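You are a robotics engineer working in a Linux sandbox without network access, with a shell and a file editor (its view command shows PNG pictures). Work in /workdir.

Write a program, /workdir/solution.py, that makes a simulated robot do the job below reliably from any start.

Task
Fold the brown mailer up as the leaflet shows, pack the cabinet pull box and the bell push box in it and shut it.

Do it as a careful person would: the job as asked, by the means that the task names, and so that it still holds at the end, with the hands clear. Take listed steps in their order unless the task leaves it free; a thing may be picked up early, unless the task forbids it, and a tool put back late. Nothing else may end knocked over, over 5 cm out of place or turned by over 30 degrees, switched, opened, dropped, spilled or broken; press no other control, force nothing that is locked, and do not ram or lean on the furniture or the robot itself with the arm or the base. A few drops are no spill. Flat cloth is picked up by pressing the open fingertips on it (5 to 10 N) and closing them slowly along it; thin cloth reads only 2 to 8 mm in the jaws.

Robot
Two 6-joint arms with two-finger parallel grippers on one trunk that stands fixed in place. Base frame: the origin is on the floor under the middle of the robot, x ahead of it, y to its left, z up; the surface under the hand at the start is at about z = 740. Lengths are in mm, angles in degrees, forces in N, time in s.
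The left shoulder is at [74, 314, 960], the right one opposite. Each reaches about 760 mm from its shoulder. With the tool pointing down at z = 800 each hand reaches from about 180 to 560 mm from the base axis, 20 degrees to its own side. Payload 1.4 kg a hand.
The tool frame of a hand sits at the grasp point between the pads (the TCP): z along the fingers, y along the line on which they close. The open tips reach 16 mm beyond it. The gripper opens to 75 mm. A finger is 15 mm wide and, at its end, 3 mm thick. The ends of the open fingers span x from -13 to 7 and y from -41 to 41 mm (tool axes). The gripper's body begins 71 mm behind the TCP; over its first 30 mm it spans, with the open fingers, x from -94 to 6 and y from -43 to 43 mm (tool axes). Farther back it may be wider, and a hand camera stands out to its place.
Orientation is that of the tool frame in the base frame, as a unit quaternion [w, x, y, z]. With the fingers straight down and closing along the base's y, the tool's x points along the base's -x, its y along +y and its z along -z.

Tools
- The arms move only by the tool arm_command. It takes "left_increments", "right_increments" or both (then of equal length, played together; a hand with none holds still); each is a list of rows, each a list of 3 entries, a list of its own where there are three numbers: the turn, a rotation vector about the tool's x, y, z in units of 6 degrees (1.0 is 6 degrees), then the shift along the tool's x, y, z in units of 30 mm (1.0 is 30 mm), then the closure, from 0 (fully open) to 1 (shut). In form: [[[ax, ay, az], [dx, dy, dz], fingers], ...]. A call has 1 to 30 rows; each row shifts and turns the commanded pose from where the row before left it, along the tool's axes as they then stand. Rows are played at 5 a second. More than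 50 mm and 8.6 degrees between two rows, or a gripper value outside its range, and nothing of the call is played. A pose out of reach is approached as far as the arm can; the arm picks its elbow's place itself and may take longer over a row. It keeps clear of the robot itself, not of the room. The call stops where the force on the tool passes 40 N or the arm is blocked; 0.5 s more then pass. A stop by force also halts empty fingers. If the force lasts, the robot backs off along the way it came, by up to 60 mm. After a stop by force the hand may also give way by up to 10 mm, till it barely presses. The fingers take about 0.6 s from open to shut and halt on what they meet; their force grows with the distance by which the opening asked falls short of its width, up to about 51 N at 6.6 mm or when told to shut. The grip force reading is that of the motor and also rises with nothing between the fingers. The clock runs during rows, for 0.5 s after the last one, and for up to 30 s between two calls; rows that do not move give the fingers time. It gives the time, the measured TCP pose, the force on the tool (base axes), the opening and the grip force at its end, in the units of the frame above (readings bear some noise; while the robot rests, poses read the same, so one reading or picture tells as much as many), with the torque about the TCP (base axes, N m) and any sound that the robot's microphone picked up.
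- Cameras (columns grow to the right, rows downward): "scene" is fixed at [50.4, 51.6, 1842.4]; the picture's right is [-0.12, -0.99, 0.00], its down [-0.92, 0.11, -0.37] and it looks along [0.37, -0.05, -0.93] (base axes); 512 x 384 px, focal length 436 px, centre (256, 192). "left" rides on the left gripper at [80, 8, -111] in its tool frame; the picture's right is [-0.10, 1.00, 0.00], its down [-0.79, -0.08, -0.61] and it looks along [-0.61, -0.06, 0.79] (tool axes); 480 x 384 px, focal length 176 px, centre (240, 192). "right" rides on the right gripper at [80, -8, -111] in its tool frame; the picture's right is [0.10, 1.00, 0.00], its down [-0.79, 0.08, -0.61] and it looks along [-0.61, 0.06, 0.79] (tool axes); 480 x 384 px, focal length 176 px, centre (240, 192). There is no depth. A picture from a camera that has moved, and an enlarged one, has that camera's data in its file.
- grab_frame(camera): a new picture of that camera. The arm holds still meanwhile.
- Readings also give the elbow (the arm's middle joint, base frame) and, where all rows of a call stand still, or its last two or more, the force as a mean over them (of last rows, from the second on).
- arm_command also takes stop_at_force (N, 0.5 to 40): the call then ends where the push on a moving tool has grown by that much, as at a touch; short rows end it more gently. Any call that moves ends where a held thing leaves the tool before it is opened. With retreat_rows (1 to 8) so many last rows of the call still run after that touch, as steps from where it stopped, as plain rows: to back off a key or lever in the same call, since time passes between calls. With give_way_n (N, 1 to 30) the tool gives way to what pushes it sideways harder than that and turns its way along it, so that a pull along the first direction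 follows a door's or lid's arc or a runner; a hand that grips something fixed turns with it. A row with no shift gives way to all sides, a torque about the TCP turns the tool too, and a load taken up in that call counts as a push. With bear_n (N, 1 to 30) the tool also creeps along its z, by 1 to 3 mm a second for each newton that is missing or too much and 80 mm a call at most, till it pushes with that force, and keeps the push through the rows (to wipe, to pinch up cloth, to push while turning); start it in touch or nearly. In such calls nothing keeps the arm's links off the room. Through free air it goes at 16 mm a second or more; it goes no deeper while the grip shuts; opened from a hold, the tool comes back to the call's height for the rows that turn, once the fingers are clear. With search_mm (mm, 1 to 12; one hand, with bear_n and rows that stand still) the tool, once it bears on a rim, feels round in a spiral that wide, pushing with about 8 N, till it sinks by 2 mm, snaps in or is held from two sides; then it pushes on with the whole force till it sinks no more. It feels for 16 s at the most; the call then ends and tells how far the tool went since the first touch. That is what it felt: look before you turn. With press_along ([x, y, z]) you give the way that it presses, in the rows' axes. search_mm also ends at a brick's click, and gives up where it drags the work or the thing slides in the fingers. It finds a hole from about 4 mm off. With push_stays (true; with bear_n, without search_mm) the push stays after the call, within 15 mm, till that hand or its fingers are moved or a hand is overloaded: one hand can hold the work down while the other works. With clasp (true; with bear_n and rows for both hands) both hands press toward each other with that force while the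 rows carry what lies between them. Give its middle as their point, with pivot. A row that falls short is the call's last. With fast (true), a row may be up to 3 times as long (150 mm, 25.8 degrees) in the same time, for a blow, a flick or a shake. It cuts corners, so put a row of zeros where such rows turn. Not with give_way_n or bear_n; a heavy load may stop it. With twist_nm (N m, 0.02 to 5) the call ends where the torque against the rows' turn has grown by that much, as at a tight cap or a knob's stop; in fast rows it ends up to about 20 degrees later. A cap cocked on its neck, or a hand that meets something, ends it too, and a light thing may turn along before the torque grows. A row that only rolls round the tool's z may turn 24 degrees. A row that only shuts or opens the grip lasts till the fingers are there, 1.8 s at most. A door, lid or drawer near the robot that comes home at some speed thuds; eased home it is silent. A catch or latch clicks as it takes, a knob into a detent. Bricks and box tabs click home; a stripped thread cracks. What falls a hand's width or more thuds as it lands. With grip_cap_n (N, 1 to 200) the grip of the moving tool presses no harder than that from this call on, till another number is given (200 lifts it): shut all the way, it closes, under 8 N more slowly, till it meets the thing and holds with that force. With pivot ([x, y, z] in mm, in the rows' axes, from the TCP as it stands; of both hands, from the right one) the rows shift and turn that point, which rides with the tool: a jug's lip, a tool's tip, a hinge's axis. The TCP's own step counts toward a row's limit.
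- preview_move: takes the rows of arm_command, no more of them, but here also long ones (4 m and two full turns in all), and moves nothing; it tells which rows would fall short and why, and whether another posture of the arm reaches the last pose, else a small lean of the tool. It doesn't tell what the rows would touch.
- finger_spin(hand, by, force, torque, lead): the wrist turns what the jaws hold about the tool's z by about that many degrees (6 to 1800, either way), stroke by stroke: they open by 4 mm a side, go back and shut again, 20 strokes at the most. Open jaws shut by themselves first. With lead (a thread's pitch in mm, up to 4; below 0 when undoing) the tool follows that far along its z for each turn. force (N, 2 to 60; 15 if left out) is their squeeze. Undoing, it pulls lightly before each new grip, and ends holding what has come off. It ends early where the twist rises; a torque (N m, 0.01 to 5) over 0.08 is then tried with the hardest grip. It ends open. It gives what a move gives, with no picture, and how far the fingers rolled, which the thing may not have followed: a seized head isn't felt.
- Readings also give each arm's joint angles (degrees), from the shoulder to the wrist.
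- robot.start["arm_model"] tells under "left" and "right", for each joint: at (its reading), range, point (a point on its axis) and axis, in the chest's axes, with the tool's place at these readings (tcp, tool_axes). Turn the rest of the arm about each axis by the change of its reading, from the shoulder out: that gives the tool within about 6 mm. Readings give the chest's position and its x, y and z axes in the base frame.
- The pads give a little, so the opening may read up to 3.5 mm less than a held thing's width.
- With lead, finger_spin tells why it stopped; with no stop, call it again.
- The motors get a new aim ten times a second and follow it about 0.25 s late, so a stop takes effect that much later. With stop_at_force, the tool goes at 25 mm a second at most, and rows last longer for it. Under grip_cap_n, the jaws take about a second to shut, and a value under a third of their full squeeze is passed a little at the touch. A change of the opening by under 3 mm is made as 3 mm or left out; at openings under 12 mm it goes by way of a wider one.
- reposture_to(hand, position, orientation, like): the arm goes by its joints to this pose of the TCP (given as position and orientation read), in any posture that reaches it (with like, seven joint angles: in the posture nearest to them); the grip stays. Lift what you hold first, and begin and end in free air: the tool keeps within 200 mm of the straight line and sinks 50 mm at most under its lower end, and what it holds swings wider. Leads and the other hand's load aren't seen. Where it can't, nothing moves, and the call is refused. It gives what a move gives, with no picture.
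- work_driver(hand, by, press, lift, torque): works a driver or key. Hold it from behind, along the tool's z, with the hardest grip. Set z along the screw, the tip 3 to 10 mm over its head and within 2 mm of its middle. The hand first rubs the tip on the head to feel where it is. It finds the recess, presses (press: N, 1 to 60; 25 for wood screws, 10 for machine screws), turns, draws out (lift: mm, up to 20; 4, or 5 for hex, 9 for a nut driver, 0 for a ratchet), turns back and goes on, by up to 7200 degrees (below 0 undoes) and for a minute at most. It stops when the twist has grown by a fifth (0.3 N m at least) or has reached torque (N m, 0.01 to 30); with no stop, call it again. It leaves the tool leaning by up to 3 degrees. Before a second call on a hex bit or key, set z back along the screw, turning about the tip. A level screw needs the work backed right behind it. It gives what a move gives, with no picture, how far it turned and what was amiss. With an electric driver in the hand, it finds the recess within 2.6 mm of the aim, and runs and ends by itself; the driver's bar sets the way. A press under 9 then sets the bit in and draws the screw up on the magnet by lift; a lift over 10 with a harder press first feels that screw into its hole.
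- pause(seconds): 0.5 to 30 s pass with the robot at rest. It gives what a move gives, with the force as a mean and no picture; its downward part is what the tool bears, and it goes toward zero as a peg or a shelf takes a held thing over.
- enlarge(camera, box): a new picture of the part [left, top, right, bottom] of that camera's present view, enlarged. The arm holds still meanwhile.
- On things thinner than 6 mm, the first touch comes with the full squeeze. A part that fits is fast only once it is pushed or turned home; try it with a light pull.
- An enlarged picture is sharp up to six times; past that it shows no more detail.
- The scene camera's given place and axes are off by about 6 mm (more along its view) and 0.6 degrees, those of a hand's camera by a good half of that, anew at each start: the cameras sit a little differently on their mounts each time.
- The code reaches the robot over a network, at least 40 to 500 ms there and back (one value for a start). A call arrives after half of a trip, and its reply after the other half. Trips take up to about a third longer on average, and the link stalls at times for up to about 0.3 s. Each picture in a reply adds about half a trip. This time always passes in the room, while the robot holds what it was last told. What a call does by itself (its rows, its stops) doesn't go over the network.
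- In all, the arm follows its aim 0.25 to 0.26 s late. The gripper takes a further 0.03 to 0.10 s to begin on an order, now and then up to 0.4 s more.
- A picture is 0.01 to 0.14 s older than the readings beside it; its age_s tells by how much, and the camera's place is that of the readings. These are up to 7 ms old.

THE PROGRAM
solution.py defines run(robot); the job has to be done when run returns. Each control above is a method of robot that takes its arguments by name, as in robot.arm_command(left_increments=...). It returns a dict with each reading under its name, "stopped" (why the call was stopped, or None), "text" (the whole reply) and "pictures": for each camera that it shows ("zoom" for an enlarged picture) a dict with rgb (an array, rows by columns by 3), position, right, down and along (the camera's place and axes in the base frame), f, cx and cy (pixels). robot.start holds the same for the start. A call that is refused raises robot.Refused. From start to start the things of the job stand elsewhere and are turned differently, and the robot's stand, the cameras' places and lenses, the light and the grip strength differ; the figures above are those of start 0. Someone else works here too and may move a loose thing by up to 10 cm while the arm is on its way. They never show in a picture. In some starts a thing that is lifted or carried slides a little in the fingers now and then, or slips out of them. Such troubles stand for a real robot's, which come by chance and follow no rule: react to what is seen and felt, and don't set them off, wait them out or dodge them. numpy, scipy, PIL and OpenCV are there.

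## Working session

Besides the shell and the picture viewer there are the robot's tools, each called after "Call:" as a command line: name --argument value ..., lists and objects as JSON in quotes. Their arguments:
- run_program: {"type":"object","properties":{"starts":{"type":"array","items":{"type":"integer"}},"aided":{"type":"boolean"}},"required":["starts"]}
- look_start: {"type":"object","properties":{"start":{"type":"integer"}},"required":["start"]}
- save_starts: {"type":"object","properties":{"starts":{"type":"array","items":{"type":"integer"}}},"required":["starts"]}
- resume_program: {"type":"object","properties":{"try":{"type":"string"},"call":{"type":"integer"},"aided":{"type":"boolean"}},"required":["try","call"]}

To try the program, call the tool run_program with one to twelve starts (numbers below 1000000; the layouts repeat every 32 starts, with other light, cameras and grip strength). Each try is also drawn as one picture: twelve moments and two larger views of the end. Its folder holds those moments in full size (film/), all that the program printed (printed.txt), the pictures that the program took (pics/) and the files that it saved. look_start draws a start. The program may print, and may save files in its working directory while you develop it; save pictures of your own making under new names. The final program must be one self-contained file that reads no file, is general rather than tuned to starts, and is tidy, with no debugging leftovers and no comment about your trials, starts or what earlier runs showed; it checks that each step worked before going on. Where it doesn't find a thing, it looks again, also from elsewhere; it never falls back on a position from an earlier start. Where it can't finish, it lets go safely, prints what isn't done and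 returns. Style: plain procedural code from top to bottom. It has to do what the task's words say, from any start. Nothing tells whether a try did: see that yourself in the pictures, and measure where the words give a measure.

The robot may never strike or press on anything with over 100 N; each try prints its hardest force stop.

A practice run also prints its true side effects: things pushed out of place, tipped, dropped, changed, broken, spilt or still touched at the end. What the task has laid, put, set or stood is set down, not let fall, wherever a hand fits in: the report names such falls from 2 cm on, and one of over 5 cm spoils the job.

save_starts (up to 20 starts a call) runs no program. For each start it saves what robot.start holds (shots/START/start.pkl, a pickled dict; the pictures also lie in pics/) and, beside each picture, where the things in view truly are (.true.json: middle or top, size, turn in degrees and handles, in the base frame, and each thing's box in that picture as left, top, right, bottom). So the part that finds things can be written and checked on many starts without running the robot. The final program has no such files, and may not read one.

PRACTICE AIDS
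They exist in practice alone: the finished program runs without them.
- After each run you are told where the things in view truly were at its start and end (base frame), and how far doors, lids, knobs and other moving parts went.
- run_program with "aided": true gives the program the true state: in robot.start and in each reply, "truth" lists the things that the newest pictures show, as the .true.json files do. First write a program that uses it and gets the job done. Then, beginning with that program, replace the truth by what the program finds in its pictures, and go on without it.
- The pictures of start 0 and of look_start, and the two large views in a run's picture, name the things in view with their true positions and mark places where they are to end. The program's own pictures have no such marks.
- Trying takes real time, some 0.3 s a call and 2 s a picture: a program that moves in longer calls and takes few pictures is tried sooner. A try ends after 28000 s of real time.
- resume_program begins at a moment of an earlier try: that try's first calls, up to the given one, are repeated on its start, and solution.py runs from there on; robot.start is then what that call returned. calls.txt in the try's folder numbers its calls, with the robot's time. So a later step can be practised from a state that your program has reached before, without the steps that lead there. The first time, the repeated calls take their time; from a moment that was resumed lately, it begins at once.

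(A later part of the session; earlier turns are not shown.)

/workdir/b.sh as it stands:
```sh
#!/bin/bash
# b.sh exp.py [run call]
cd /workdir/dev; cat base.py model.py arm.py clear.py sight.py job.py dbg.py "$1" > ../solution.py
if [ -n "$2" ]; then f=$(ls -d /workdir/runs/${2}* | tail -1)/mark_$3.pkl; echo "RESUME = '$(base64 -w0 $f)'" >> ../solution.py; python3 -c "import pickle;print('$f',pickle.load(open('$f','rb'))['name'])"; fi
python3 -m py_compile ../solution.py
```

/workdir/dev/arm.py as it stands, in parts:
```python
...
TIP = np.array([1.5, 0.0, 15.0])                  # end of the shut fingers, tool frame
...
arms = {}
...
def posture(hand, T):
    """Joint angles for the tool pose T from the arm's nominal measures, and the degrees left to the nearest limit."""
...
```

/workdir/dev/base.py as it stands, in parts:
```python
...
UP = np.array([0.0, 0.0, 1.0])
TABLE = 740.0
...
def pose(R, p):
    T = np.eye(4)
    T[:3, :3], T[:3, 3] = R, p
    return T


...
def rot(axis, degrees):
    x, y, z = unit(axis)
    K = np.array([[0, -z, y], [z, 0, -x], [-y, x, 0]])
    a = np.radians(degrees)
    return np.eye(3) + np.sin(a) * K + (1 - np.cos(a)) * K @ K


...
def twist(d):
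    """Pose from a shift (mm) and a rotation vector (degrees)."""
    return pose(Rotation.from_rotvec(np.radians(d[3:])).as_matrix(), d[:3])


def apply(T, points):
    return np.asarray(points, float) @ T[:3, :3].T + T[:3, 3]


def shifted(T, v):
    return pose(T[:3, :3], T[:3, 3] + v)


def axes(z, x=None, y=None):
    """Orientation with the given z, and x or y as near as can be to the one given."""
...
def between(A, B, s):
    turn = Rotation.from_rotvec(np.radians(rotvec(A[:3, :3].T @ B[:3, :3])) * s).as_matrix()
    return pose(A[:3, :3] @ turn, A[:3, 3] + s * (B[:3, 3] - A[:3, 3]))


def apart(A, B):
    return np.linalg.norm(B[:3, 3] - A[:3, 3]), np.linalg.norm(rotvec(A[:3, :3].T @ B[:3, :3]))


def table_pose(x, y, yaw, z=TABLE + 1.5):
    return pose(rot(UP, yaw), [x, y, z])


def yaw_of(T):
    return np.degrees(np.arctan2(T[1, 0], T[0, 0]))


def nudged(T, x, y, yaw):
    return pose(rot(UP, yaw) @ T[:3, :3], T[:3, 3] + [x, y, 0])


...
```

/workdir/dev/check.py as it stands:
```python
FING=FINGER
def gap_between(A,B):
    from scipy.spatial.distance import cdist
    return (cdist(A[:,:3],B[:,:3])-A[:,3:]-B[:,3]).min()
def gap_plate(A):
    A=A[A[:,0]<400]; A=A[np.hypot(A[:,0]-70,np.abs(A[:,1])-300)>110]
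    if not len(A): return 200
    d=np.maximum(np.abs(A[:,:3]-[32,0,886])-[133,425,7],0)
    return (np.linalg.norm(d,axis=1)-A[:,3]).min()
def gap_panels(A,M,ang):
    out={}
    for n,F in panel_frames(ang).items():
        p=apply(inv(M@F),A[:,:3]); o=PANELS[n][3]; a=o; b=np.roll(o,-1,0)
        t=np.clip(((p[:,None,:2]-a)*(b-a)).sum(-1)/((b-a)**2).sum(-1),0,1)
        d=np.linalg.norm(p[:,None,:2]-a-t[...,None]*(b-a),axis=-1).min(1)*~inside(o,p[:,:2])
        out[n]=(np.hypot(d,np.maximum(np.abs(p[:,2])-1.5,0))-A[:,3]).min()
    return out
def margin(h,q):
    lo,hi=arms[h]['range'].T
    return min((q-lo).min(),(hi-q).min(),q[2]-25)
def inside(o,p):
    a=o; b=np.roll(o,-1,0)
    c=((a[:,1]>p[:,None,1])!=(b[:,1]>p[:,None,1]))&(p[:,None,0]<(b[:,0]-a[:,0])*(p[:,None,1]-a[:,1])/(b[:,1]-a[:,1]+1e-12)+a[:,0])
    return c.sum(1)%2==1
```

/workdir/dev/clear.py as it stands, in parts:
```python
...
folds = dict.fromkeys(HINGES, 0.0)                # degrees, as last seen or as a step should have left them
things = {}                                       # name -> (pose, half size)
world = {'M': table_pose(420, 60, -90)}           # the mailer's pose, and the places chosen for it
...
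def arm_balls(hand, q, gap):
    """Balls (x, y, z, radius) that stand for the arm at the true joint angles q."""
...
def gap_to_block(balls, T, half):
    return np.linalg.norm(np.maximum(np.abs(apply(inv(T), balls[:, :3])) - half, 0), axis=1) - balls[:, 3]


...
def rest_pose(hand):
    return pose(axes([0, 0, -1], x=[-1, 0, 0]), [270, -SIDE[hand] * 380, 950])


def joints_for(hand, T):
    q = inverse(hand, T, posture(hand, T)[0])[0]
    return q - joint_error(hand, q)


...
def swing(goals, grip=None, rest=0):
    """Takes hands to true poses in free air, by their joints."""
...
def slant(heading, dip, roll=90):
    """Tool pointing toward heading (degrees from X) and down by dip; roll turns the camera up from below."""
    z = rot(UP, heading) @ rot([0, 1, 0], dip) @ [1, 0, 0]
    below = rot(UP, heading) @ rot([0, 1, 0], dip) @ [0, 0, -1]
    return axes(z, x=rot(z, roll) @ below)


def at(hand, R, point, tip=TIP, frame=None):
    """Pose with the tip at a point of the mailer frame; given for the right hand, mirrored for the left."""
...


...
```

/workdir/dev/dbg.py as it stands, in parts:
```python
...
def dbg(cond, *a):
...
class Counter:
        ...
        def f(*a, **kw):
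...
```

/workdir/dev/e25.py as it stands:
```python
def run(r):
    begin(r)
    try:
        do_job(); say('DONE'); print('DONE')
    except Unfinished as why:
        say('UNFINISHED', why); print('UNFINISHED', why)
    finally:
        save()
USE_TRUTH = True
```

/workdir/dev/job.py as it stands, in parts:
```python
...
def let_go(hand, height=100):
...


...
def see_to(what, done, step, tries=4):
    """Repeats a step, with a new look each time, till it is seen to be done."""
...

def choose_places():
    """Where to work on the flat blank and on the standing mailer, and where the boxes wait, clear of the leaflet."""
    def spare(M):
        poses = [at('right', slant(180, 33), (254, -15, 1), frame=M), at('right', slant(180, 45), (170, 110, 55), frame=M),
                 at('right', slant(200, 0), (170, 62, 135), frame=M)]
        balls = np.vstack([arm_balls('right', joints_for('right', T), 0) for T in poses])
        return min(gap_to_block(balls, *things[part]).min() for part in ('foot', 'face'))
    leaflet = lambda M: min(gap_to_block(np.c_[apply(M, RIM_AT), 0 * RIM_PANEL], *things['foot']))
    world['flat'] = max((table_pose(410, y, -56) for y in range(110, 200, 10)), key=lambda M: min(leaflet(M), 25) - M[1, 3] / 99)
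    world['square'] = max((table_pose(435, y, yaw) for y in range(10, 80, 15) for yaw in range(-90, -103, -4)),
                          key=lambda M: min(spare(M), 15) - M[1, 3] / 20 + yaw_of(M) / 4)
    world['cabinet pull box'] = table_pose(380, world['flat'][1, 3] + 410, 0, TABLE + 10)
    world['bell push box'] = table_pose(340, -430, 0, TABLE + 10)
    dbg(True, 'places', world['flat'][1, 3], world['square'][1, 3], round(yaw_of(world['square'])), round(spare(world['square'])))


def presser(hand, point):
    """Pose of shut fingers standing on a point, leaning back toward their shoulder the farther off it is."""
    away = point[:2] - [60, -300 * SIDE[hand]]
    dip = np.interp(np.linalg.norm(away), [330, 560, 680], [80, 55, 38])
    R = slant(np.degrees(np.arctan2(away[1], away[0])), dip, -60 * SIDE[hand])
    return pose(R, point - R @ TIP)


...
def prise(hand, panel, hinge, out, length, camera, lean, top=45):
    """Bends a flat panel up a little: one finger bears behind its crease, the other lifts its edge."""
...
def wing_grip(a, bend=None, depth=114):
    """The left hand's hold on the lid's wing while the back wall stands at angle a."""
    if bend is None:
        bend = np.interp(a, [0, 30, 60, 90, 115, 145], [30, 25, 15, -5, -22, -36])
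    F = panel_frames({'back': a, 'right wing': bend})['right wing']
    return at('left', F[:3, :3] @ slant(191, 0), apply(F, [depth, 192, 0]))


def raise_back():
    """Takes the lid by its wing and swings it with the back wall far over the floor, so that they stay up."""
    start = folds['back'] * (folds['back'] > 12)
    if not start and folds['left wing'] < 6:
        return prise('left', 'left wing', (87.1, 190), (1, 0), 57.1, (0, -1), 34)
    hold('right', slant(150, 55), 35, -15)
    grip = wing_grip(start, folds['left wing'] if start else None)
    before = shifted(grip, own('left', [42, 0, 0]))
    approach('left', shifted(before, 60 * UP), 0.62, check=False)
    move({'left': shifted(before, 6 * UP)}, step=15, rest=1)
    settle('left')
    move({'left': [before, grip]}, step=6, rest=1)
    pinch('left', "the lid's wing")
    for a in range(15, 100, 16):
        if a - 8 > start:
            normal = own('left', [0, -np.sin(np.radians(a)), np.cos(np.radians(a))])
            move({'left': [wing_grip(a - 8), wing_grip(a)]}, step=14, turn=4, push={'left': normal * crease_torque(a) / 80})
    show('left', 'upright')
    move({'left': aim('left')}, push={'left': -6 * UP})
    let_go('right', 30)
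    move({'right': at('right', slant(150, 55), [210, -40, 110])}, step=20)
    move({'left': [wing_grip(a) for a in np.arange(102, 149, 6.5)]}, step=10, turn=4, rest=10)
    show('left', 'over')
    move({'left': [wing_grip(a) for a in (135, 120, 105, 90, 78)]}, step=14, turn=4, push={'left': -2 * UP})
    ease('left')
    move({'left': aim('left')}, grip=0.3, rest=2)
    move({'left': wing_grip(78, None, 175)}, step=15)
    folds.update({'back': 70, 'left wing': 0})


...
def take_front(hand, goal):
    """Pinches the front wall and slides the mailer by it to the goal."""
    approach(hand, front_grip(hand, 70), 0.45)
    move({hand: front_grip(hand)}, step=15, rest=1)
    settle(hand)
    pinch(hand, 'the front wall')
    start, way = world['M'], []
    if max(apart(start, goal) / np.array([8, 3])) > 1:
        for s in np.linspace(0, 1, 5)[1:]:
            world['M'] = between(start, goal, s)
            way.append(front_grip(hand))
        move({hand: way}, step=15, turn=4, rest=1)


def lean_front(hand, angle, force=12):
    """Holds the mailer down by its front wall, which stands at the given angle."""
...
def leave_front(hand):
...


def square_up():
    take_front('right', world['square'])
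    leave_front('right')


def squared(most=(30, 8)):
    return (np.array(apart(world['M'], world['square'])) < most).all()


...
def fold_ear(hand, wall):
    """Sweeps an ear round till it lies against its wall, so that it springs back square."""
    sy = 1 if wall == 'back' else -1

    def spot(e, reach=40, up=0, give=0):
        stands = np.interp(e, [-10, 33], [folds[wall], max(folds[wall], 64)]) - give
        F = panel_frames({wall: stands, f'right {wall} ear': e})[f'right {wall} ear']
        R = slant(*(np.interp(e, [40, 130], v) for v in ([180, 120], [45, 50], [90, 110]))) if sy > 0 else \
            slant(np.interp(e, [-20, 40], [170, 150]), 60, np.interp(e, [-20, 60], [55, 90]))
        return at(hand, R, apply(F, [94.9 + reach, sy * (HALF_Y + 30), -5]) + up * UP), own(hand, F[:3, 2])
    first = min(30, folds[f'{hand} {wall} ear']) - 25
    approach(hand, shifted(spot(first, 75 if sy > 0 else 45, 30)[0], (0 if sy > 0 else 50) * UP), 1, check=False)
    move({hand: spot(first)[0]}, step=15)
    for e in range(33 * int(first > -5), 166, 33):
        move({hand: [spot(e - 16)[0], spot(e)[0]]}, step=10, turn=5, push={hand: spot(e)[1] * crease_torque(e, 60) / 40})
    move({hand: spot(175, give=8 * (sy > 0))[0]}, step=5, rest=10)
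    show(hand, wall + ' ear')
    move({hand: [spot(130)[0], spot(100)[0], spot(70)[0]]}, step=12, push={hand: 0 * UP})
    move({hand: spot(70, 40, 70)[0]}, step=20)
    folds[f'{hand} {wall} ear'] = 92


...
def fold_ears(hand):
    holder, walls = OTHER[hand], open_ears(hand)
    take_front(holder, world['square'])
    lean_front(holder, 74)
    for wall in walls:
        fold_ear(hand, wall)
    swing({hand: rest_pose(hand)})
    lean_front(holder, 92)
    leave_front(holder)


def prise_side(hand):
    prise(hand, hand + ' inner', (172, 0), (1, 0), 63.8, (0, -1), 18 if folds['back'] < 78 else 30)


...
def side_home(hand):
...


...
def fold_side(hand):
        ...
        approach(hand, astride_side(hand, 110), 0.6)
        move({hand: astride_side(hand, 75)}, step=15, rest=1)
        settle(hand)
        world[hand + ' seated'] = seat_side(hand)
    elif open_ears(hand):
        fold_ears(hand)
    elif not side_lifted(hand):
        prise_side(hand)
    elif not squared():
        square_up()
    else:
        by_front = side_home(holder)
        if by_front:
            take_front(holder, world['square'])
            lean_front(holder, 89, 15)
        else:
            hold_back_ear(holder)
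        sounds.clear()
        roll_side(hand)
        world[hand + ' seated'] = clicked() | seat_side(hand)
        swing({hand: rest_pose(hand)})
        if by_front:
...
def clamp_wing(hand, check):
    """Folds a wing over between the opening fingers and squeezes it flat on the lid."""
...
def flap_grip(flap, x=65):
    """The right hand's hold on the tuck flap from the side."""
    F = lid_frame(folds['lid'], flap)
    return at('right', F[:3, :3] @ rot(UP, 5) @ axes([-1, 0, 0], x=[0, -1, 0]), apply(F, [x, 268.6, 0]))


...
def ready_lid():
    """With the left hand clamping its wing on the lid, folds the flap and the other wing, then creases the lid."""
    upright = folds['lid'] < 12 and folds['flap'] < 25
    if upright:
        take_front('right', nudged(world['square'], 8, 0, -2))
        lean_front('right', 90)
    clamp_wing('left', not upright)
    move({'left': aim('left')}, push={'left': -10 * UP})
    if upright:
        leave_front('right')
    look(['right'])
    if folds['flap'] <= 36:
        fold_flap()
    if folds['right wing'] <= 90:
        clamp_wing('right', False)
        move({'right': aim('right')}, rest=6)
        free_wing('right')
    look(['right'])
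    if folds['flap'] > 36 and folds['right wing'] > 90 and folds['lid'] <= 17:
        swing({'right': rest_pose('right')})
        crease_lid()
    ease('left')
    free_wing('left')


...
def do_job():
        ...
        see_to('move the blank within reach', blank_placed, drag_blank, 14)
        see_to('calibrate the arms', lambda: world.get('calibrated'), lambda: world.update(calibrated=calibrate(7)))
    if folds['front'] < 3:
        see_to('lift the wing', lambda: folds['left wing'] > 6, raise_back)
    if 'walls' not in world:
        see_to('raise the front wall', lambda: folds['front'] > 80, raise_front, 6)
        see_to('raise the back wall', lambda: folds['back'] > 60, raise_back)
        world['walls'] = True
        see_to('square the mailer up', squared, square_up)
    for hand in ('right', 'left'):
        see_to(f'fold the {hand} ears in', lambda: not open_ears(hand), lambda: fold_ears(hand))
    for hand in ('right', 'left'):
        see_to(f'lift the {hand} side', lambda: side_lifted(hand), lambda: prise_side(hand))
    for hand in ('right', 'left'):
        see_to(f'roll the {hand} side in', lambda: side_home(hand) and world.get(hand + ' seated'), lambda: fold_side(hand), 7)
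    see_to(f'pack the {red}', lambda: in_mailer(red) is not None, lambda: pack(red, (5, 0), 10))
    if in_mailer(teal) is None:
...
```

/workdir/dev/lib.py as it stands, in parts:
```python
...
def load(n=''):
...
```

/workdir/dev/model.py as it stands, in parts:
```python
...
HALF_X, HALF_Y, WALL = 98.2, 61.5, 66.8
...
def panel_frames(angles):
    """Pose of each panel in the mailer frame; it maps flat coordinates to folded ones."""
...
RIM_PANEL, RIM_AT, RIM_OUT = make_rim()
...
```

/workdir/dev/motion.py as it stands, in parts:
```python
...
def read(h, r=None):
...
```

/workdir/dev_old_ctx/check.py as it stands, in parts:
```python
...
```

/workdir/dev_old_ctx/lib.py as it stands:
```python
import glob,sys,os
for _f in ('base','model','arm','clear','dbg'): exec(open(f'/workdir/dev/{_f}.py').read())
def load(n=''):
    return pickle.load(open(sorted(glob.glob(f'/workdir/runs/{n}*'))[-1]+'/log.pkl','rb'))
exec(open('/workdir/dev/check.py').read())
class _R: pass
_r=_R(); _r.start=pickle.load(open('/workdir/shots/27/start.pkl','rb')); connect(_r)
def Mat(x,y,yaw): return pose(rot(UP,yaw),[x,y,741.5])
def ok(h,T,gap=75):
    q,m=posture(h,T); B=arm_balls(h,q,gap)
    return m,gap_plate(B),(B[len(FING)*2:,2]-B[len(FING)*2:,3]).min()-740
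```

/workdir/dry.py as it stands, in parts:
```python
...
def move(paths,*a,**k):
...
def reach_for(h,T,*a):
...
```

```bash
cd /workdir; cat > t.py <<'E'
exec(open('/workdir/dev/lib.py').read())
import json
P=pickle.load(open('/tmp/keys.pkl','rb')); L=json.load(open('/workdir/dev/leaflets.json'))
LT=[table_pose(*L[str(s)],740) for s in range(32)]
def leaf(B): return np.array([min(gap_to_block(B,T,np.array([210,97,3])).min(),gap_to_block(B,T @ twist([0, -20, 133, -29.5, 0, 0]), np.array([210, 4, 153])).min()) for T in LT])
print(arms['right']['range'].T)
for c in ((425,10,-90),(420,40,-108)):
  M=table_pose(*c); print(c)
  for h,T,gap,fn in P['right']:
    q,m=posture(h,M@T); b=arm_balls(h,q,gap); l=leaf(b)
    if min(m,q[2]-30)<14 or l.min()<15 or gap_plate(b)<30: print(h[0],fn,apply(T,TIP).round(),q.round(),round(m),'plate',round(gap_plate(b)),'leaf',round(l.min()),(l<15).sum())
E
time python3 t.py
```

```text
[[-148.  -88.    2.  -88.    2. -118.]
 [ 173.  118.  175.   88.  178.  118.]]
(425, 10, -90)
r fold_ear [161. 106.  46.] [ 2. 70. 47. 60. 45.  3.] 9 plate 69 leaf -35 13
r fold_ear [129.  92.  21.] [ 6. 68. 58. 48. 45.  8.] 17 plate 74 leaf -34 9
r fold_ear [135.  76.  26.] [ 6. 63. 67. 45. 45.  8.] 25 plate 82 leaf -35 8
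r fold_ear [131.  55.  34.] [ 6. 57. 76. 40. 45.  9.] 35 plate 111 leaf -31 4
r fold_ear [124.  46.  38.] [ 7. 51. 89. 27. 47. 21.] 45 plate 122 leaf -3 2
r fold_ear [72. 41. 40.] [ 23.  33. 129. -22.  86. 105.] 13 plate 144 leaf 74 0
r fold_ear [58. 57. 33.] [ 24.  37. 123. -20.  86. 106.] 12 plate 155 leaf 55 0
r slide_under [254. -15.  60.] [-14.  53.  88.  60.  35. -24.] 28 plate 118 leaf -28 1
r slide_under [254. -15.   6.] [-14.  61.  87.  53.  35. -24.] 33 plate 85 leaf -33 1
r slide_under [222. -15.   1.] [ -9.  59.  92.  43.  34. -16.] 32 plate 89 leaf -31 1
r roll_side [202. -17.  64.] [ -6.  48.  96.  46.  34. -12.] 32 plate 128 leaf -8 1
(420, 40, -108)
r fold_ear [161. 106.  46.] [  3.  43. 102.  16.  49.  28.] 47 plate 134 leaf 7 1
r fold_ear [129.  92.  21.] [  7.  47. 104.   7.  50.  34.] 48 plate 129 leaf 7 2
r fold_ear [82. 36. 41.] [ 32.  29. 137. -27.  97. 115.] 3 plate 103 leaf 106 0
r fold_ear [72. 41. 40.] [ 36.  30. 134. -22. 105. 129.] -11 plate 102 leaf 99 0
r fold_ear [58. 57. 33.] [ 35.  34. 129. -20. 105. 128.] -10 plate 117 leaf 77 0
r fold_ear [ 120. -106.   98.] [ 39.   6. 133.  13.  79.  35.] 42 plate 14 leaf 222 0
r fold_ear [ 117. -102.   20.] [ 39.  22. 138.  -8.  79.  35.] 37 plate 4 leaf 183 0
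r fold_ear [132. -85.  24.] [ 34.  20. 139.  -6.  77.  33.] 36 plate 5 leaf 170 0
r fold_ear [135. -75.  27.] [ 32.  19. 140.  -7.  79.  44.] 35 plate 6 leaf 165 0
r fold_ear [135. -63.  31.] [ 31.  19. 141.  -8.  81.  55.] 34 plate 12 leaf 163 0
r fold_ear [131. -53.  34.] [ 30.  18. 141.  -9.  83.  66.] 34 plate 24 leaf 158 0
r prise [191.   5.  27.] [ 40.  63.  68.  80. 128.  62.] 8 plate 80 leaf 97 0
r slide_under [254. -15.  60.] [-12.  27. 139.   5.  34.  11.] 32 plate 27 leaf 106 0
r roll_side [152. -19. 103.] [ 14.  12. 157. -41.  59.  57.] 18 plate 26 leaf 169 0
r roll_side [152. -19.  72.] [ 14.  27. 161. -66.  62.  61.] 14 plate 26 leaf 158 0
real	0m0.835s
user	0m0.926s
sys	0m0.072s
```

```bash
cd /workdir; cat > t.py <<'E'
exec(open('/workdir/dev/lib.py').read())
import json
P=pickle.load(open('/tmp/keys.pkl','rb')); L=json.load(open('/workdir/dev/leaflets.json'))
LT=[table_pose(*L[str(s)],740) for s in range(32)]
def leaf(B): return np.array([min(gap_to_block(B,T,np.array([210,97,3])).min(),gap_to_block(B,T @ twist([0, -20, 133, -29.5, 0, 0]), np.array([210, 4, 153])).min()) for T in LT])
def ears(M,h0,turn):
    out=[]
    for wall,sy,st in (('back',1,70),('front',-1,74)):
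        def spot(e, reach=40, up=0):
            F = panel_frames({wall: st, f'right {wall} ear': e})[f'right {wall} ear']
            R = slant(*(np.interp(e, [40, 130], v) for v in ([h0, 120+turn], [45, 50], [90, 105]))) if sy > 0 else \
                slant(np.interp(e, [-20, 40], [170+turn, 150+turn]), 60, np.interp(e, [-20, 60], [55, 90]))
            return at('right', R, apply(F, [94.9 + reach, sy * (HALF_Y + 30), -5]) + up * UP,frame=np.eye(4))
        out+=[('right',T,0,wall) for T in ([spot(-25,75,30),spot(-25)] if sy>0 else [spot(-50,45,80),spot(-50)])+[spot(e) for e in (0,33,66,100,133,175)]+[spot(70,40,70)]]
    return out
for h0 in (165,155):
 for c in ((430,10,-90),(430,25,-96),(430,40,-102),(430,60,-108),(420,60,-108),(430,80,-112)):
  M=table_pose(*c); w={}; B=[]
  for h,T,gap,fn in [p for p in P['right'] if p[3]!='fold_ear']+ears(M,h0,(-90-c[2])*0.7):
    q,m=posture(h,M@T); b=arm_balls(h,q,gap); B.append(leaf(b)); m=min(m,q[2]-30)
    if m<12: w[h[0]+fn]=min(w.get(h[0]+fn,99),int(m))
    if gap_plate(b)<25: w['P'+h[0]+fn]=min(w.get('P'+h[0]+fn,99),int(gap_plate(b)))
  print(h0,c,w,{s:int(v) for s,v in enumerate(np.min(B,0)) if v<20})
E
time python3 t.py
```

```text
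165 (430, 10, -90) {} {7: 0, 8: -35, 16: 1, 19: -15, 20: 18, 23: 10, 30: 4, 31: -12}
165 (430, 25, -96) {} {7: 10, 8: -17, 19: 0, 31: -3}
165 (430, 40, -102) {'rprise': 11, 'rback': 11} {8: -1, 31: 3}
165 (430, 60, -108) {'rprise': 1, 'rback': 6, 'Prfront': 20} {}
165 (420, 60, -108) {'rprise': 2, 'rback': 6, 'Prfront': 12} {}
165 (430, 80, -112) {'rprise': -7, 'Prslide_under': 15, 'Prroll_side': 24, 'rback': 3, 'Prfront': 14} {}
155 (430, 10, -90) {} {7: 5, 8: -35, 16: 14, 19: -10, 30: 17, 31: -8}
155 (430, 25, -96) {} {8: -17, 19: 12, 31: 0}
155 (430, 40, -102) {'rprise': 11, 'rback': 11} {8: 9, 31: 15}
155 (430, 60, -108) {'rprise': 1, 'rback': 6, 'Prfront': 20} {}
155 (420, 60, -108) {'rprise': 2, 'rback': 6, 'Prfront': 12} {}
155 (430, 80, -112) {'rprise': -7, 'Prslide_under': 15, 'Prroll_side': 24, 'rback': 3, 'Prfront': 14} {}
real	0m1.866s
user	0m1.909s
sys	0m0.071s
```

```bash
cd /workdir; cat > t.py <<'E'
exec(open('/workdir/dev/lib.py').read())
import json
P=pickle.load(open('/tmp/keys.pkl','rb')); L=json.load(open('/workdir/dev/leaflets.json'))
LT=[table_pose(*L[str(s)],740) for s in range(32)]
def leaf(B): return np.array([min(gap_to_block(B,T,np.array([210,97,3])).min(),gap_to_block(B,T @ twist([0, -20, 133, -29.5, 0, 0]), np.array([210, 4, 153])).min()) for T in LT])
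for c in ((443,10,-92),(430,10,-90),(430,0,-90),(430,0,-93),(420,10,-90),(420,0,-93),(410,0,-92)):
  M=table_pose(*c); w={}; B=[]
  for h,T,gap,fn in P['lid']+P['shut']:
    q,m=posture(h,M@T); b=arm_balls(h,q,gap); B.append(leaf(b)); m=min(m,q[2]-30)
    if m<12: w[h[0]+fn]=min(w.get(h[0]+fn,(99,)),(int(m),str(q.round())))
    if gap_plate(b)<25: w['P'+h[0]+fn]=min(w.get('P'+h[0]+fn,99),int(gap_plate(b)))
  print(c,w,{s:int(v) for s,v in enumerate(np.min(B,0)) if v<20})
E
time python3 t.py
```

```text
(443, 10, -92) {'lclamp_wing': (7, '[  -4.   58.   57.   81.   21. -107.]'), 'rfold_flap': (4, '[  2.  33.  98.   9.   7. -50.]')} {8: -4}
(430, 10, -90) {'rfold_flap': (3, '[  2.  34.  93.  26.   6. -64.]')} {8: -2}
(430, 0, -90) {'rfold_flap': (3, '[  1.  24. 125. -25.   5. -86.]')} {8: -6}
(430, 0, -93) {'lclamp_wing': (10, '[  -2.   55.   62.   77.   21. -106.]'), 'rfold_flap': (4, '[  1.  29. 103.  10.   6. -53.]')} {8: 7}
(420, 10, -90) {'rfold_flap': (3, '[  3.  32.  97.  24.   6. -63.]')} {8: 5}
(420, 0, -93) {'rfold_flap': (3, '[ 10.  37. 139. -84.  18. -88.]')} {8: 16}
(410, 0, -92) {'rfold_flap': (2, '[ 11.  36. 140. -85.  18. -88.]')} {}
real	0m1.193s
user	0m1.261s
sys	0m0.085s
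```

```bash
cd /workdir; grep -n "def flap_grip" -A5 dev/job_old.py; cat > t.py <<'E'
exec(open('/workdir/dev/lib.py').read())
import json
L=json.load(open('/workdir/dev/leaflets.json'))
LT=[table_pose(*L[str(s)],740) for s in range(32)]
def leaf(B): return np.array([min(gap_to_block(B,T,np.array([210,97,3])).min(),gap_to_block(B,T @ twist([0, -20, 133, -29.5, 0, 0]), np.array([210, 4, 153])).min()) for T in LT])
def flap_grip(M,a,flap, x=65,lid=0):
    F = panel_frames({'back': 90, 'lid': lid, 'flap': flap})['flap']
    return at('right', F[:3, :3] @ rot(UP, a) @ axes([-1, 0, 0], x=[0, -1, 0]), apply(F, [x, 268.6, 0]),frame=M)
for c in ((443,10,-92),(430,0,-93),(425,5,-92)):
  M=table_pose(*c)
  for a in (5,10,15,20):
    Ts=[flap_grip(M,a,0,115)]+[flap_grip(M,a,f) for f in (0,20,40,60,75,87)]+[flap_grip(M,a,52,120)]
    print(c,a,[int(posture('right',T)[1]) for T in Ts],posture('right',Ts[-2])[0].round(),min(leaf(arm_balls('right',posture('right',T)[0],30)).min() for T in Ts).round())
E
time python3 t.py
```

```text
408:def flap_grip(lid, flap, camera, x=65):
409-    """The right hand's hold on the tuck flap from the side, its camera toward the flap's edge (1) or crease (-1)."""
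410-    F = lid_frame(lid, flap)
411-    skew = np.interp(lid + flap, [85, 180], [4, -14]) if camera > 0 else 5
412-    R = F[:3, :3] @ rot(UP, skew) @ axes([-1, 0, 0], x=[0, camera, 0])
413-    return at('right', R, apply(F, [x, 247.6 + 25 + 4 * camera, 0]))
(443, 10, -92) 5 [4, 9, 11, 13, 15, 15, 8, 6] [ 11.  39. 131. -80.  18. -88.] 19.0
(443, 10, -92) 10 [9, 13, 16, 19, 21, 18, 6, 12] [ 13.  38. 135. -81.  25. -88.] 30.0
(443, 10, -92) 15 [14, 17, 21, 24, 27, 19, 5, 18] [ 14.  36. 138. -83.  31. -88.] 41.0
(443, 10, -92) 20 [19, 21, 26, 30, 34, 19, 4, 25] [ 17.  35. 140. -84.  39. -88.] 54.0
(430, 0, -93) 5 [4, 9, 11, 13, 15, 13, 5, 6] [ 10.  37. 136. -83.  18. -88.] 31.0
(430, 0, -93) 10 [9, 13, 16, 19, 21, 15, 3, 12] [ 12.  36. 139. -84.  25. -88.] 42.0
(430, 0, -93) 15 [14, 17, 21, 24, 27, 16, 2, 18] [ 14.  35. 142. -86.  32. -88.] 53.0
(430, 0, -93) 20 [19, 21, 26, 31, 34, 17, 1, 24] [ 16.  34. 145. -87.  39. -88.] 66.0
(425, 5, -92) 5 [4, 9, 11, 13, 14, 13, 5, 6] [ 11.  37. 136. -83.  18. -88.] 33.0
(425, 5, -92) 10 [8, 12, 16, 18, 21, 15, 3, 11] [ 12.  36. 139. -84.  24. -88.] 44.0
(425, 5, -92) 15 [13, 17, 21, 24, 27, 16, 2, 18] [ 14.  35. 142. -86.  31. -88.] 55.0
(425, 5, -92) 20 [19, 21, 26, 30, 34, 17, 1, 24] [ 17.  34. 145. -87.  39. -88.] 67.0
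real	0m0.757s
user	0m0.855s
sys	0m0.059s
```

```bash
cd /workdir/dev; python3 - <<'E'
s=open('job.py').read()
a=s.index("def choose_places():"); b=s.index("def presser(")
s=s[:a]+'''def first_clear(places, balls):
    """The first of some poses of the mailer that keeps the balls that go with it off the leaflet, else the clearest."""
    spare = lambda M: min(gap_to_block(balls(M), *things[part]).min() for part in ('foot', 'face'))
    return max((table_pose(*place) for place in places), key=lambda M: min(spare(M), 14))


def choose_places():
    """Where the mailer is worked on at each stage, within the arms' reach and clear of the leaflet, and where the boxes wait."""
    def right_arm(*poses):
        return lambda M: np.vstack([arm_balls('right', joints_for('right', at('right', R, p, frame=M)), 0) for R, p in poses])
    world['flat'] = first_clear([(410 - 4 * k, 110 + 19 * k, -56 + 1.7 * k) for k in range(5)],
                                lambda M: np.c_[apply(M, RIM_AT), 0 * RIM_PANEL])
    world['left'] = table_pose(430, 10, -90)
    world['right'] = first_clear([(430, 10 + 15 * k, -90 - 5.5 * k) for k in range(4)], right_arm(
        (slant(180, 33), (254, -15, 1)), (slant(160, 45), (161, 106, 46)), (slant(160, 45), (129, 92, 21))))
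    world['lid'] = first_clear([(442 - 9 * k, 10 - 4 * k, -92 - k) for k in range(3)], right_arm((slant(180, 20, 0), (170, 70, 135))))
    world['cabinet pull box'] = table_pose(380, world['flat'][1, 3] + 410, 0, TABLE + 10)
    world['bell push box'] = table_pose(340, -430, 0, TABLE + 10)
    dbg(True, 'places', [(*world[k][:2, 3].round().tolist(), round(yaw_of(world[k]))) for k in ('flat', 'right', 'lid')])


'''+s[b:]
s=s.replace("""    return at('left', F[:3, :3] @ slant(191, 0), apply(F, [depth, 192, 0]))""",
"""    heading = np.interp(world['flat'][1, 3], [110, 185], [191, 199])
    return at('left', F[:3, :3] @ slant(heading, 0), apply(F, [depth, 192, 0]))""")
s=s.replace("""    let_go('right', 30)
    move({'right': at('right', slant(150, 55), [210, -40, 110])}, step=20)
""","""    folds['back'] = 95
    let_go('right', 30)
    move({'right': at('right', slant(150, 55), [130, -40, 95])}, step=20)
    swing({'right': rest_pose('right')})
""")
s=s.replace("""            world['M'] = between(start, goal, s)
""","""            world['M'] = pose(between(start, goal, s)[:3, :3], between(start, goal, s * s)[:3, 3])
""")
s=s.replace("""        for s in np.linspace(0, 1, 5)[1:]:
            world['M'] = pose(""","""        for s in np.linspace(0, 1, 7)[1:]:
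            world['M'] = pose(""")
s=s.replace('''def square_up():
    take_front('right', world['square'])
    leave_front('right')


def squared(most=(30, 8)):
    return (np.array(apart(world['M'], world['square'])) < most).all()
''','''def bring_to(place):
    hand = 'right' if yaw_of(world['M']) > -95 else 'left'
    take_front(hand, world[place])
    leave_front(hand)


def stands_at(place):
    shift, turn = apart(world['M'], world[place])
    return shift < 16 and turn < 4.5
''')
s=s.replace("""        R = slant(*(np.interp(e, [40, 130], v) for v in ([180, 120], [45, 50], [90, 110]))) if sy > 0 else \\
            slant(np.interp(e, [-20, 40], [170, 150]), 60, np.interp(e, [-20, 60], [55, 90]))
""","""        R = slant(*(np.interp(e, [40, 130], v) for v in ([160, 120 + turned], [45, 50], [90, 107]))) if sy > 0 else \\
            slant(np.interp(e, [-20, 40], [170, 150]) + turned, 60, np.interp(e, [-20, 60], [55, 90]))
""")
s=s.replace("""    sy = 1 if wall == 'back' else -1

    def spot(e""","""    sy, turned = 1 if wall == 'back' else -1, 0.7 * (-90 - yaw_of(world[hand]))

    def spot(e""")
s=s.replace("""    take_front(holder, world['square'])
    lean_front(holder, 74)""","""    take_front(holder, world[hand])
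    lean_front(holder, 74)""")
s=s.replace("""    prise(hand, hand + ' inner', (172, 0)""","""    if not stands_at('left'):
        return bring_to('left')
    prise(hand, hand + ' inner', (172, 0)""")
s=s.replace("""    elif not squared():
        square_up()
    else:
        by_front = side_home(holder)
        if by_front:
            take_front(holder, world['square'])""","""    elif not (side_home(holder) or stands_at(hand)):
        bring_to(hand)
    else:
        by_front = side_home(holder)
        if by_front:
            take_front(holder, world[hand])""")
s=s.replace("take_front('right', nudged(world['square'], 8, 0, -2))","take_front('right', world['lid'])")
s=s.replace("rot(UP, 5) @ axes([-1, 0, 0], x=[0, -1, 0]), apply(F, [x, 268.6, 0])","rot(UP, 9) @ axes([-1, 0, 0], x=[0, -1, 0]), apply(F, [x, 268.6, 0])")
s=s.replace("see_to('square the mailer up', squared, square_up)","see_to('square the mailer up', lambda: stands_at('right'), lambda: bring_to('right'))")
open('job.py','w').write(s)
E
grep -n "square" job.py
cd /workdir; ./b.sh e25.py; cat > d.sh <<'E'
#!/bin/bash
f(){ python3 dry.py $1 -v 2>&1 | grep -v "'ease'\|^\[ [a-fl-z]\|shut_lid'\] {'[lr]:\(lid\|flap\)\|clamp_wing.*wing': -\?[012]}\|^DONE\|right front ear': 0}" > /tmp/d$1.txt; }
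export -f f; echo $@ | tr ' ' '\n' | xargs -P2 -I{} bash -c 'f {}'
for s in $@; do echo "== $s"; cat /tmp/d$s.txt; done
E
chmod +x d.sh; ./d.sh 27 8 30 5 19 31
```

```text
487:    """Sweeps an ear round till it lies against its wall, so that it springs back square."""
692:    """Pinches the tuck flap and turns it square; it springs half way back."""
808:        see_to('square the mailer up', lambda: stands_at('right'), lambda: bring_to('right'))
== 27
   places [(410.0, 110.0, -56), (430.0, 10.0, -90), (442.0, 10.0, -92)]
   park cabinet pull box 0 0 25
   park bell push box 0 24 35
   drag [410. 110.] -56 [-120.   92.] [ 60. -95.] -20
  !! raise the back wall ['move', 'move', 'let_go', 'raise_back'] {'r:right wing': -11}
dry ok, t= 1046.4 calls 454
== 8
   places [(398.0, 167.0, -51), (430.0, 55.0, -106), (424.0, 2.0, -94)]
   park cabinet pull box 0 0 26
   park bell push box 180 0 42
   drag [398. 167.] -51 [-120.   92.] [120. -92.] -17
  !! raise the back wall ['move', 'move', 'let_go', 'raise_back'] {'r:right wing': -10}
  !! raise the back wall ['move', 'move', 'raise_back'] {'r:right wing': -1}
  !! raise the back wall ['move', 'move', 'raise_back'] arms,plate,jl,jr [488.  -8.  -0.  19.] [  -3.  -22.  175.   -1.   52. -105.] 
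  !! raise the back wall ['move', 'move', 'raise_back'] arms,plate,jl,jr [497.   6.   4.  19.]  
  !! fold the right ears in ['move', 'move', 'fold_ear', 'fold_ears'] arms,plate,jl,jr [107.  10.  39.  45.]  
  !! shut the lid ['move', 'move', 'fold_flap', 'ready_lid'] arms,plate,jl,jr [153. 101.  28.   2.]  [ 13.  37. 142. -86.  26. -89.]
  !! shut the lid ['move', 'move', 'fold_flap', 'ready_lid'] arms,plate,jl,jr [153. 101.  28.   2.]  [ 13.  37. 142. -86.  26. -89.]
dry ok, t= 1087.9 calls 465
== 30
   places [(394.0, 186.0, -49), (430.0, 25.0, -96), (442.0, 10.0, -92)]
   park cabinet pull box 180 0 24
   park bell push box 180 0 40
   drag [384. 242.] -111 [-120.  -92.] [120.  92.] 81
   drag [388. 195.] -61 [-120.   92.] [203.   0.] 35
   drag [394. 186.] -49 [-60. 190.] [120. -92.] -20
  !! raise the back wall ['swing', 'reach_for', 'reach_for', 'approach'] arms,plate,jl,jr [303.  40.  -1.  24.] [-39.  74.  48.  89.  33. -27.] 
  !! raise the back wall ['move', 'move', 'raise_back'] arms,plate,jl,jr [316.  40.   1.  24.] [-39.  82.  46.  85.  33. -27.] 
  !! raise the back wall ['move', 'move', 'let_go', 'raise_back'] {'r:right wing': -10}
  !! raise the back wall ['move', 'move', 'raise_back'] {'r:right wing': -1}
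  !! raise the back wall ['move', 'move', 'raise_back'] arms,plate,jl,jr [496. -12.  -2.  19.] [  -6.  -26.  177.    3.   53. -107.] 
  !! raise the back wall ['move', 'move', 'raise_back'] arms,plate,jl,jr [504.  -1.   3.  19.]  
dry ok, t= 1109.9 calls 487
== 5
   places [(410.0, 110.0, -56), (430.0, 10.0, -90), (442.0, 10.0, -92)]
   park cabinet pull box 180 24 -16
   park cabinet pull box 180 12 20
   park bell push box 0 0 42
   drag [425. 186.] -146 [  0. -95.] [ 60. 190.] 35
   drag [401. 147.] -96 [-135.    0.] [203.   0.] 39
  !! move the blank within reach ['swing', 'drag', 'drag', 'drag_blank'] arms,plate,jl,jr [99. -7. 30. 36.]  
  !! move the blank within reach ['move', 'move', 'drag', 'drag'] arms,plate,jl,jr [121.  -9.  62.  63.]  
  !! move the blank within reach ['move', 'move', 'drag', 'drag'] arms,plate,jl,jr [141.  -5.  63.  61.]  
  !! move the blank within reach ['move', 'move', 'drag', 'drag'] arms,plate,jl,jr [161.   6.  64.  57.]  
   drag [410. 110.] -56 [-120.   92.] [120. -92.] -22
  !! raise the back wall ['move', 'move', 'let_go', 'raise_back'] {'r:right wing': -11}
dry ok, t= 1115.8 calls 490
== 19
   places [(410.0, 110.0, -56), (430.0, 40.0, -101), (442.0, 10.0, -92)]
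   park cabinet pull box 0 0 23
   park bell push box 0 0 28
   drag [395.  40.] -22 [ 60. 190.] [ 60. -95.] 35
   drag [410. 110.] -56 [-60. 190.] [120. -92.] -26
  !! raise the back wall ['move', 'move', 'let_go', 'raise_back'] {'r:right wing': -11}
dry ok, t= 1096.3 calls 477
== 31
   places [(410.0, 110.0, -56), (430.0, 55.0, -106), (442.0, 10.0, -92)]
   park cabinet pull box 180 12 37
   park bell push box 0 0 39
   drag [410. 110.] -56 [-120.   92.] [120. -92.] -23
  !! raise the back wall ['move', 'move', 'let_go', 'raise_back'] {'r:right wing': -11}
  !! fold the right ears in ['move', 'move', 'fold_ear', 'fold_ears'] arms,plate,jl,jr [107.  10.  39.  45.]  
dry ok, t= 1072.1 calls 465
```

```bash
cd /workdir; cat > t.py <<'E'
exec(open('/workdir/dev/lib.py').read())
A={'front':92,'right front ear':-15,'left front ear':-15,'back':96}
res=[]
for head in (140,150,160,170,180):
 for dip in (45,55,65):
  for roll in (-30,0,30,60,90):
   for xy in ((35,-10),(55,-10),(55,-25)):
    ms=[];cs=[]
    for c in ((410,110,-56),(408,180,-49)):
        M=table_pose(*c)
        for z in (1,35):
            T=at('right',slant(head,dip,roll),[*xy,z],frame=M); q,m=posture('right',T); b=arm_balls('right',q,0); ms.append(min(m,q[2]-30,gap_plate(b)-10))
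            g=gap_panels(b,M,A); cs.append(min(v for k,v in g.items() if k!='floor'))
    res.append((min(min(ms),min(cs)),head,dip,roll,xy,round(min(ms)),round(min(cs))))
for r in sorted(res,reverse=True)[:10]: print(r)
def wing_grip(M,a,head,bend=None,depth=114):
    if bend is None: bend = np.interp(a, [0, 30, 60, 90, 115, 145], [30, 25, 15, -5, -22, -36])
    F = panel_frames({'back': a, 'right wing': bend})['right wing']
    return at('left', F[:3, :3] @ slant(head, 0), apply(F, [depth, 192, 0]),frame=M)
for c in ((410,110,-56),(410,148,-52),(410,180,-50),(410,180,-47),(418,185,-48)):
  for head in (191,195,199):
    M=table_pose(*c); Ts=[shifted(wing_grip(M,0,head,depth=156),60*UP),wing_grip(M,0,head,depth=156)]+[wing_grip(M,a,head) for a in (0,30,60,75,90,105,120,135,142,148)]
    print(c,head,[int(min(posture('left',T)[1],posture('left',T)[0][2]-30)) for T in Ts],[int(gap_plate(arm_balls('left',posture('left',T)[0],3))) for T in Ts[-3:]])
E
time python3 t.py
```

```text
(np.float64(4.447843809245242), 140, 45, 60, (55, -10), 21, 4)
(np.float64(2.477274849000957), 140, 55, -30, (55, -25), 35, 2)
(np.float64(1.7636116058188236), 150, 45, 60, (55, -25), 14, 2)
(np.float64(1.0229082137839214), 150, 45, 30, (55, -25), 19, 1)
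(np.float64(0.8429238678766637), 150, 55, 0, (55, -25), 17, 1)
(np.float64(0.18343071072791872), 150, 55, 30, (55, -25), 8, 0)
(np.float64(0.10743783672484142), 140, 55, 0, (55, -25), 25, 0)
(np.float64(0.0), 160, 55, -30, (55, -25), 20, 0)
(np.float64(0.0), 160, 45, 0, (55, -25), 16, 0)
(np.float64(0.0), 150, 65, -30, (55, -25), 16, 0)
(410, 110, -56) 191 [27, 27, 27, 28, 25, 17, 12, 13, 16, 12, 12, 7] [64, 46, 31]
(410, 110, -56) 195 [16, 19, 20, 29, 26, 20, 16, 18, 22, 15, 10, 5] [62, 44, 28]
(410, 110, -56) 199 [3, 9, 9, 29, 27, 22, 20, 22, 23, 13, 9, 4] [61, 42, 27]
(410, 148, -52) 191 [24, 28, 27, 27, 22, 15, 10, 12, 5, 4, 5, 6] [57, 39, 25]
(410, 148, -52) 195 [12, 19, 20, 28, 24, 18, 14, 16, 13, 11, 9, 3] [56, 38, 23]
(410, 148, -52) 199 [1, 7, 9, 29, 26, 21, 19, 21, 19, 12, 7, 2] [56, 37, 22]
(410, 180, -50) 191 [17, 23, 25, 26, 20, 12, 9, 3, -8, -7, -5, -2] [54, 37, 22]
(410, 180, -50) 195 [6, 13, 14, 27, 22, 15, 13, 12, 1, 1, 2, 5] [53, 35, 21]
(410, 180, -50) 199 [-6, 0, 4, 28, 24, 19, 17, 19, 8, 8, 8, 2] [53, 34, 20]
(410, 180, -47) 191 [24, 28, 27, 27, 21, 14, 10, 12, 1, 2, 3, 4] [50, 33, 19]
(410, 180, -47) 195 [13, 20, 23, 28, 23, 17, 14, 16, 10, 9, 7, 1] [50, 32, 18]
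(410, 180, -47) 199 [2, 9, 13, 28, 25, 20, 18, 21, 17, 10, 5, 0] [50, 32, 17]
(418, 185, -48) 191 [19, 25, 27, 27, 21, 13, 9, 10, -2, -2, 0, 2] [58, 41, 28]
(418, 185, -48) 195 [8, 14, 16, 27, 23, 16, 13, 16, 6, 5, 6, 4] [58, 41, 27]
(418, 185, -48) 199 [-3, 2, 5, 28, 25, 20, 18, 20, 13, 12, 8, 2] [58, 40, 26]
real	0m3.950s
user	0m4.021s
sys	0m0.050s
```

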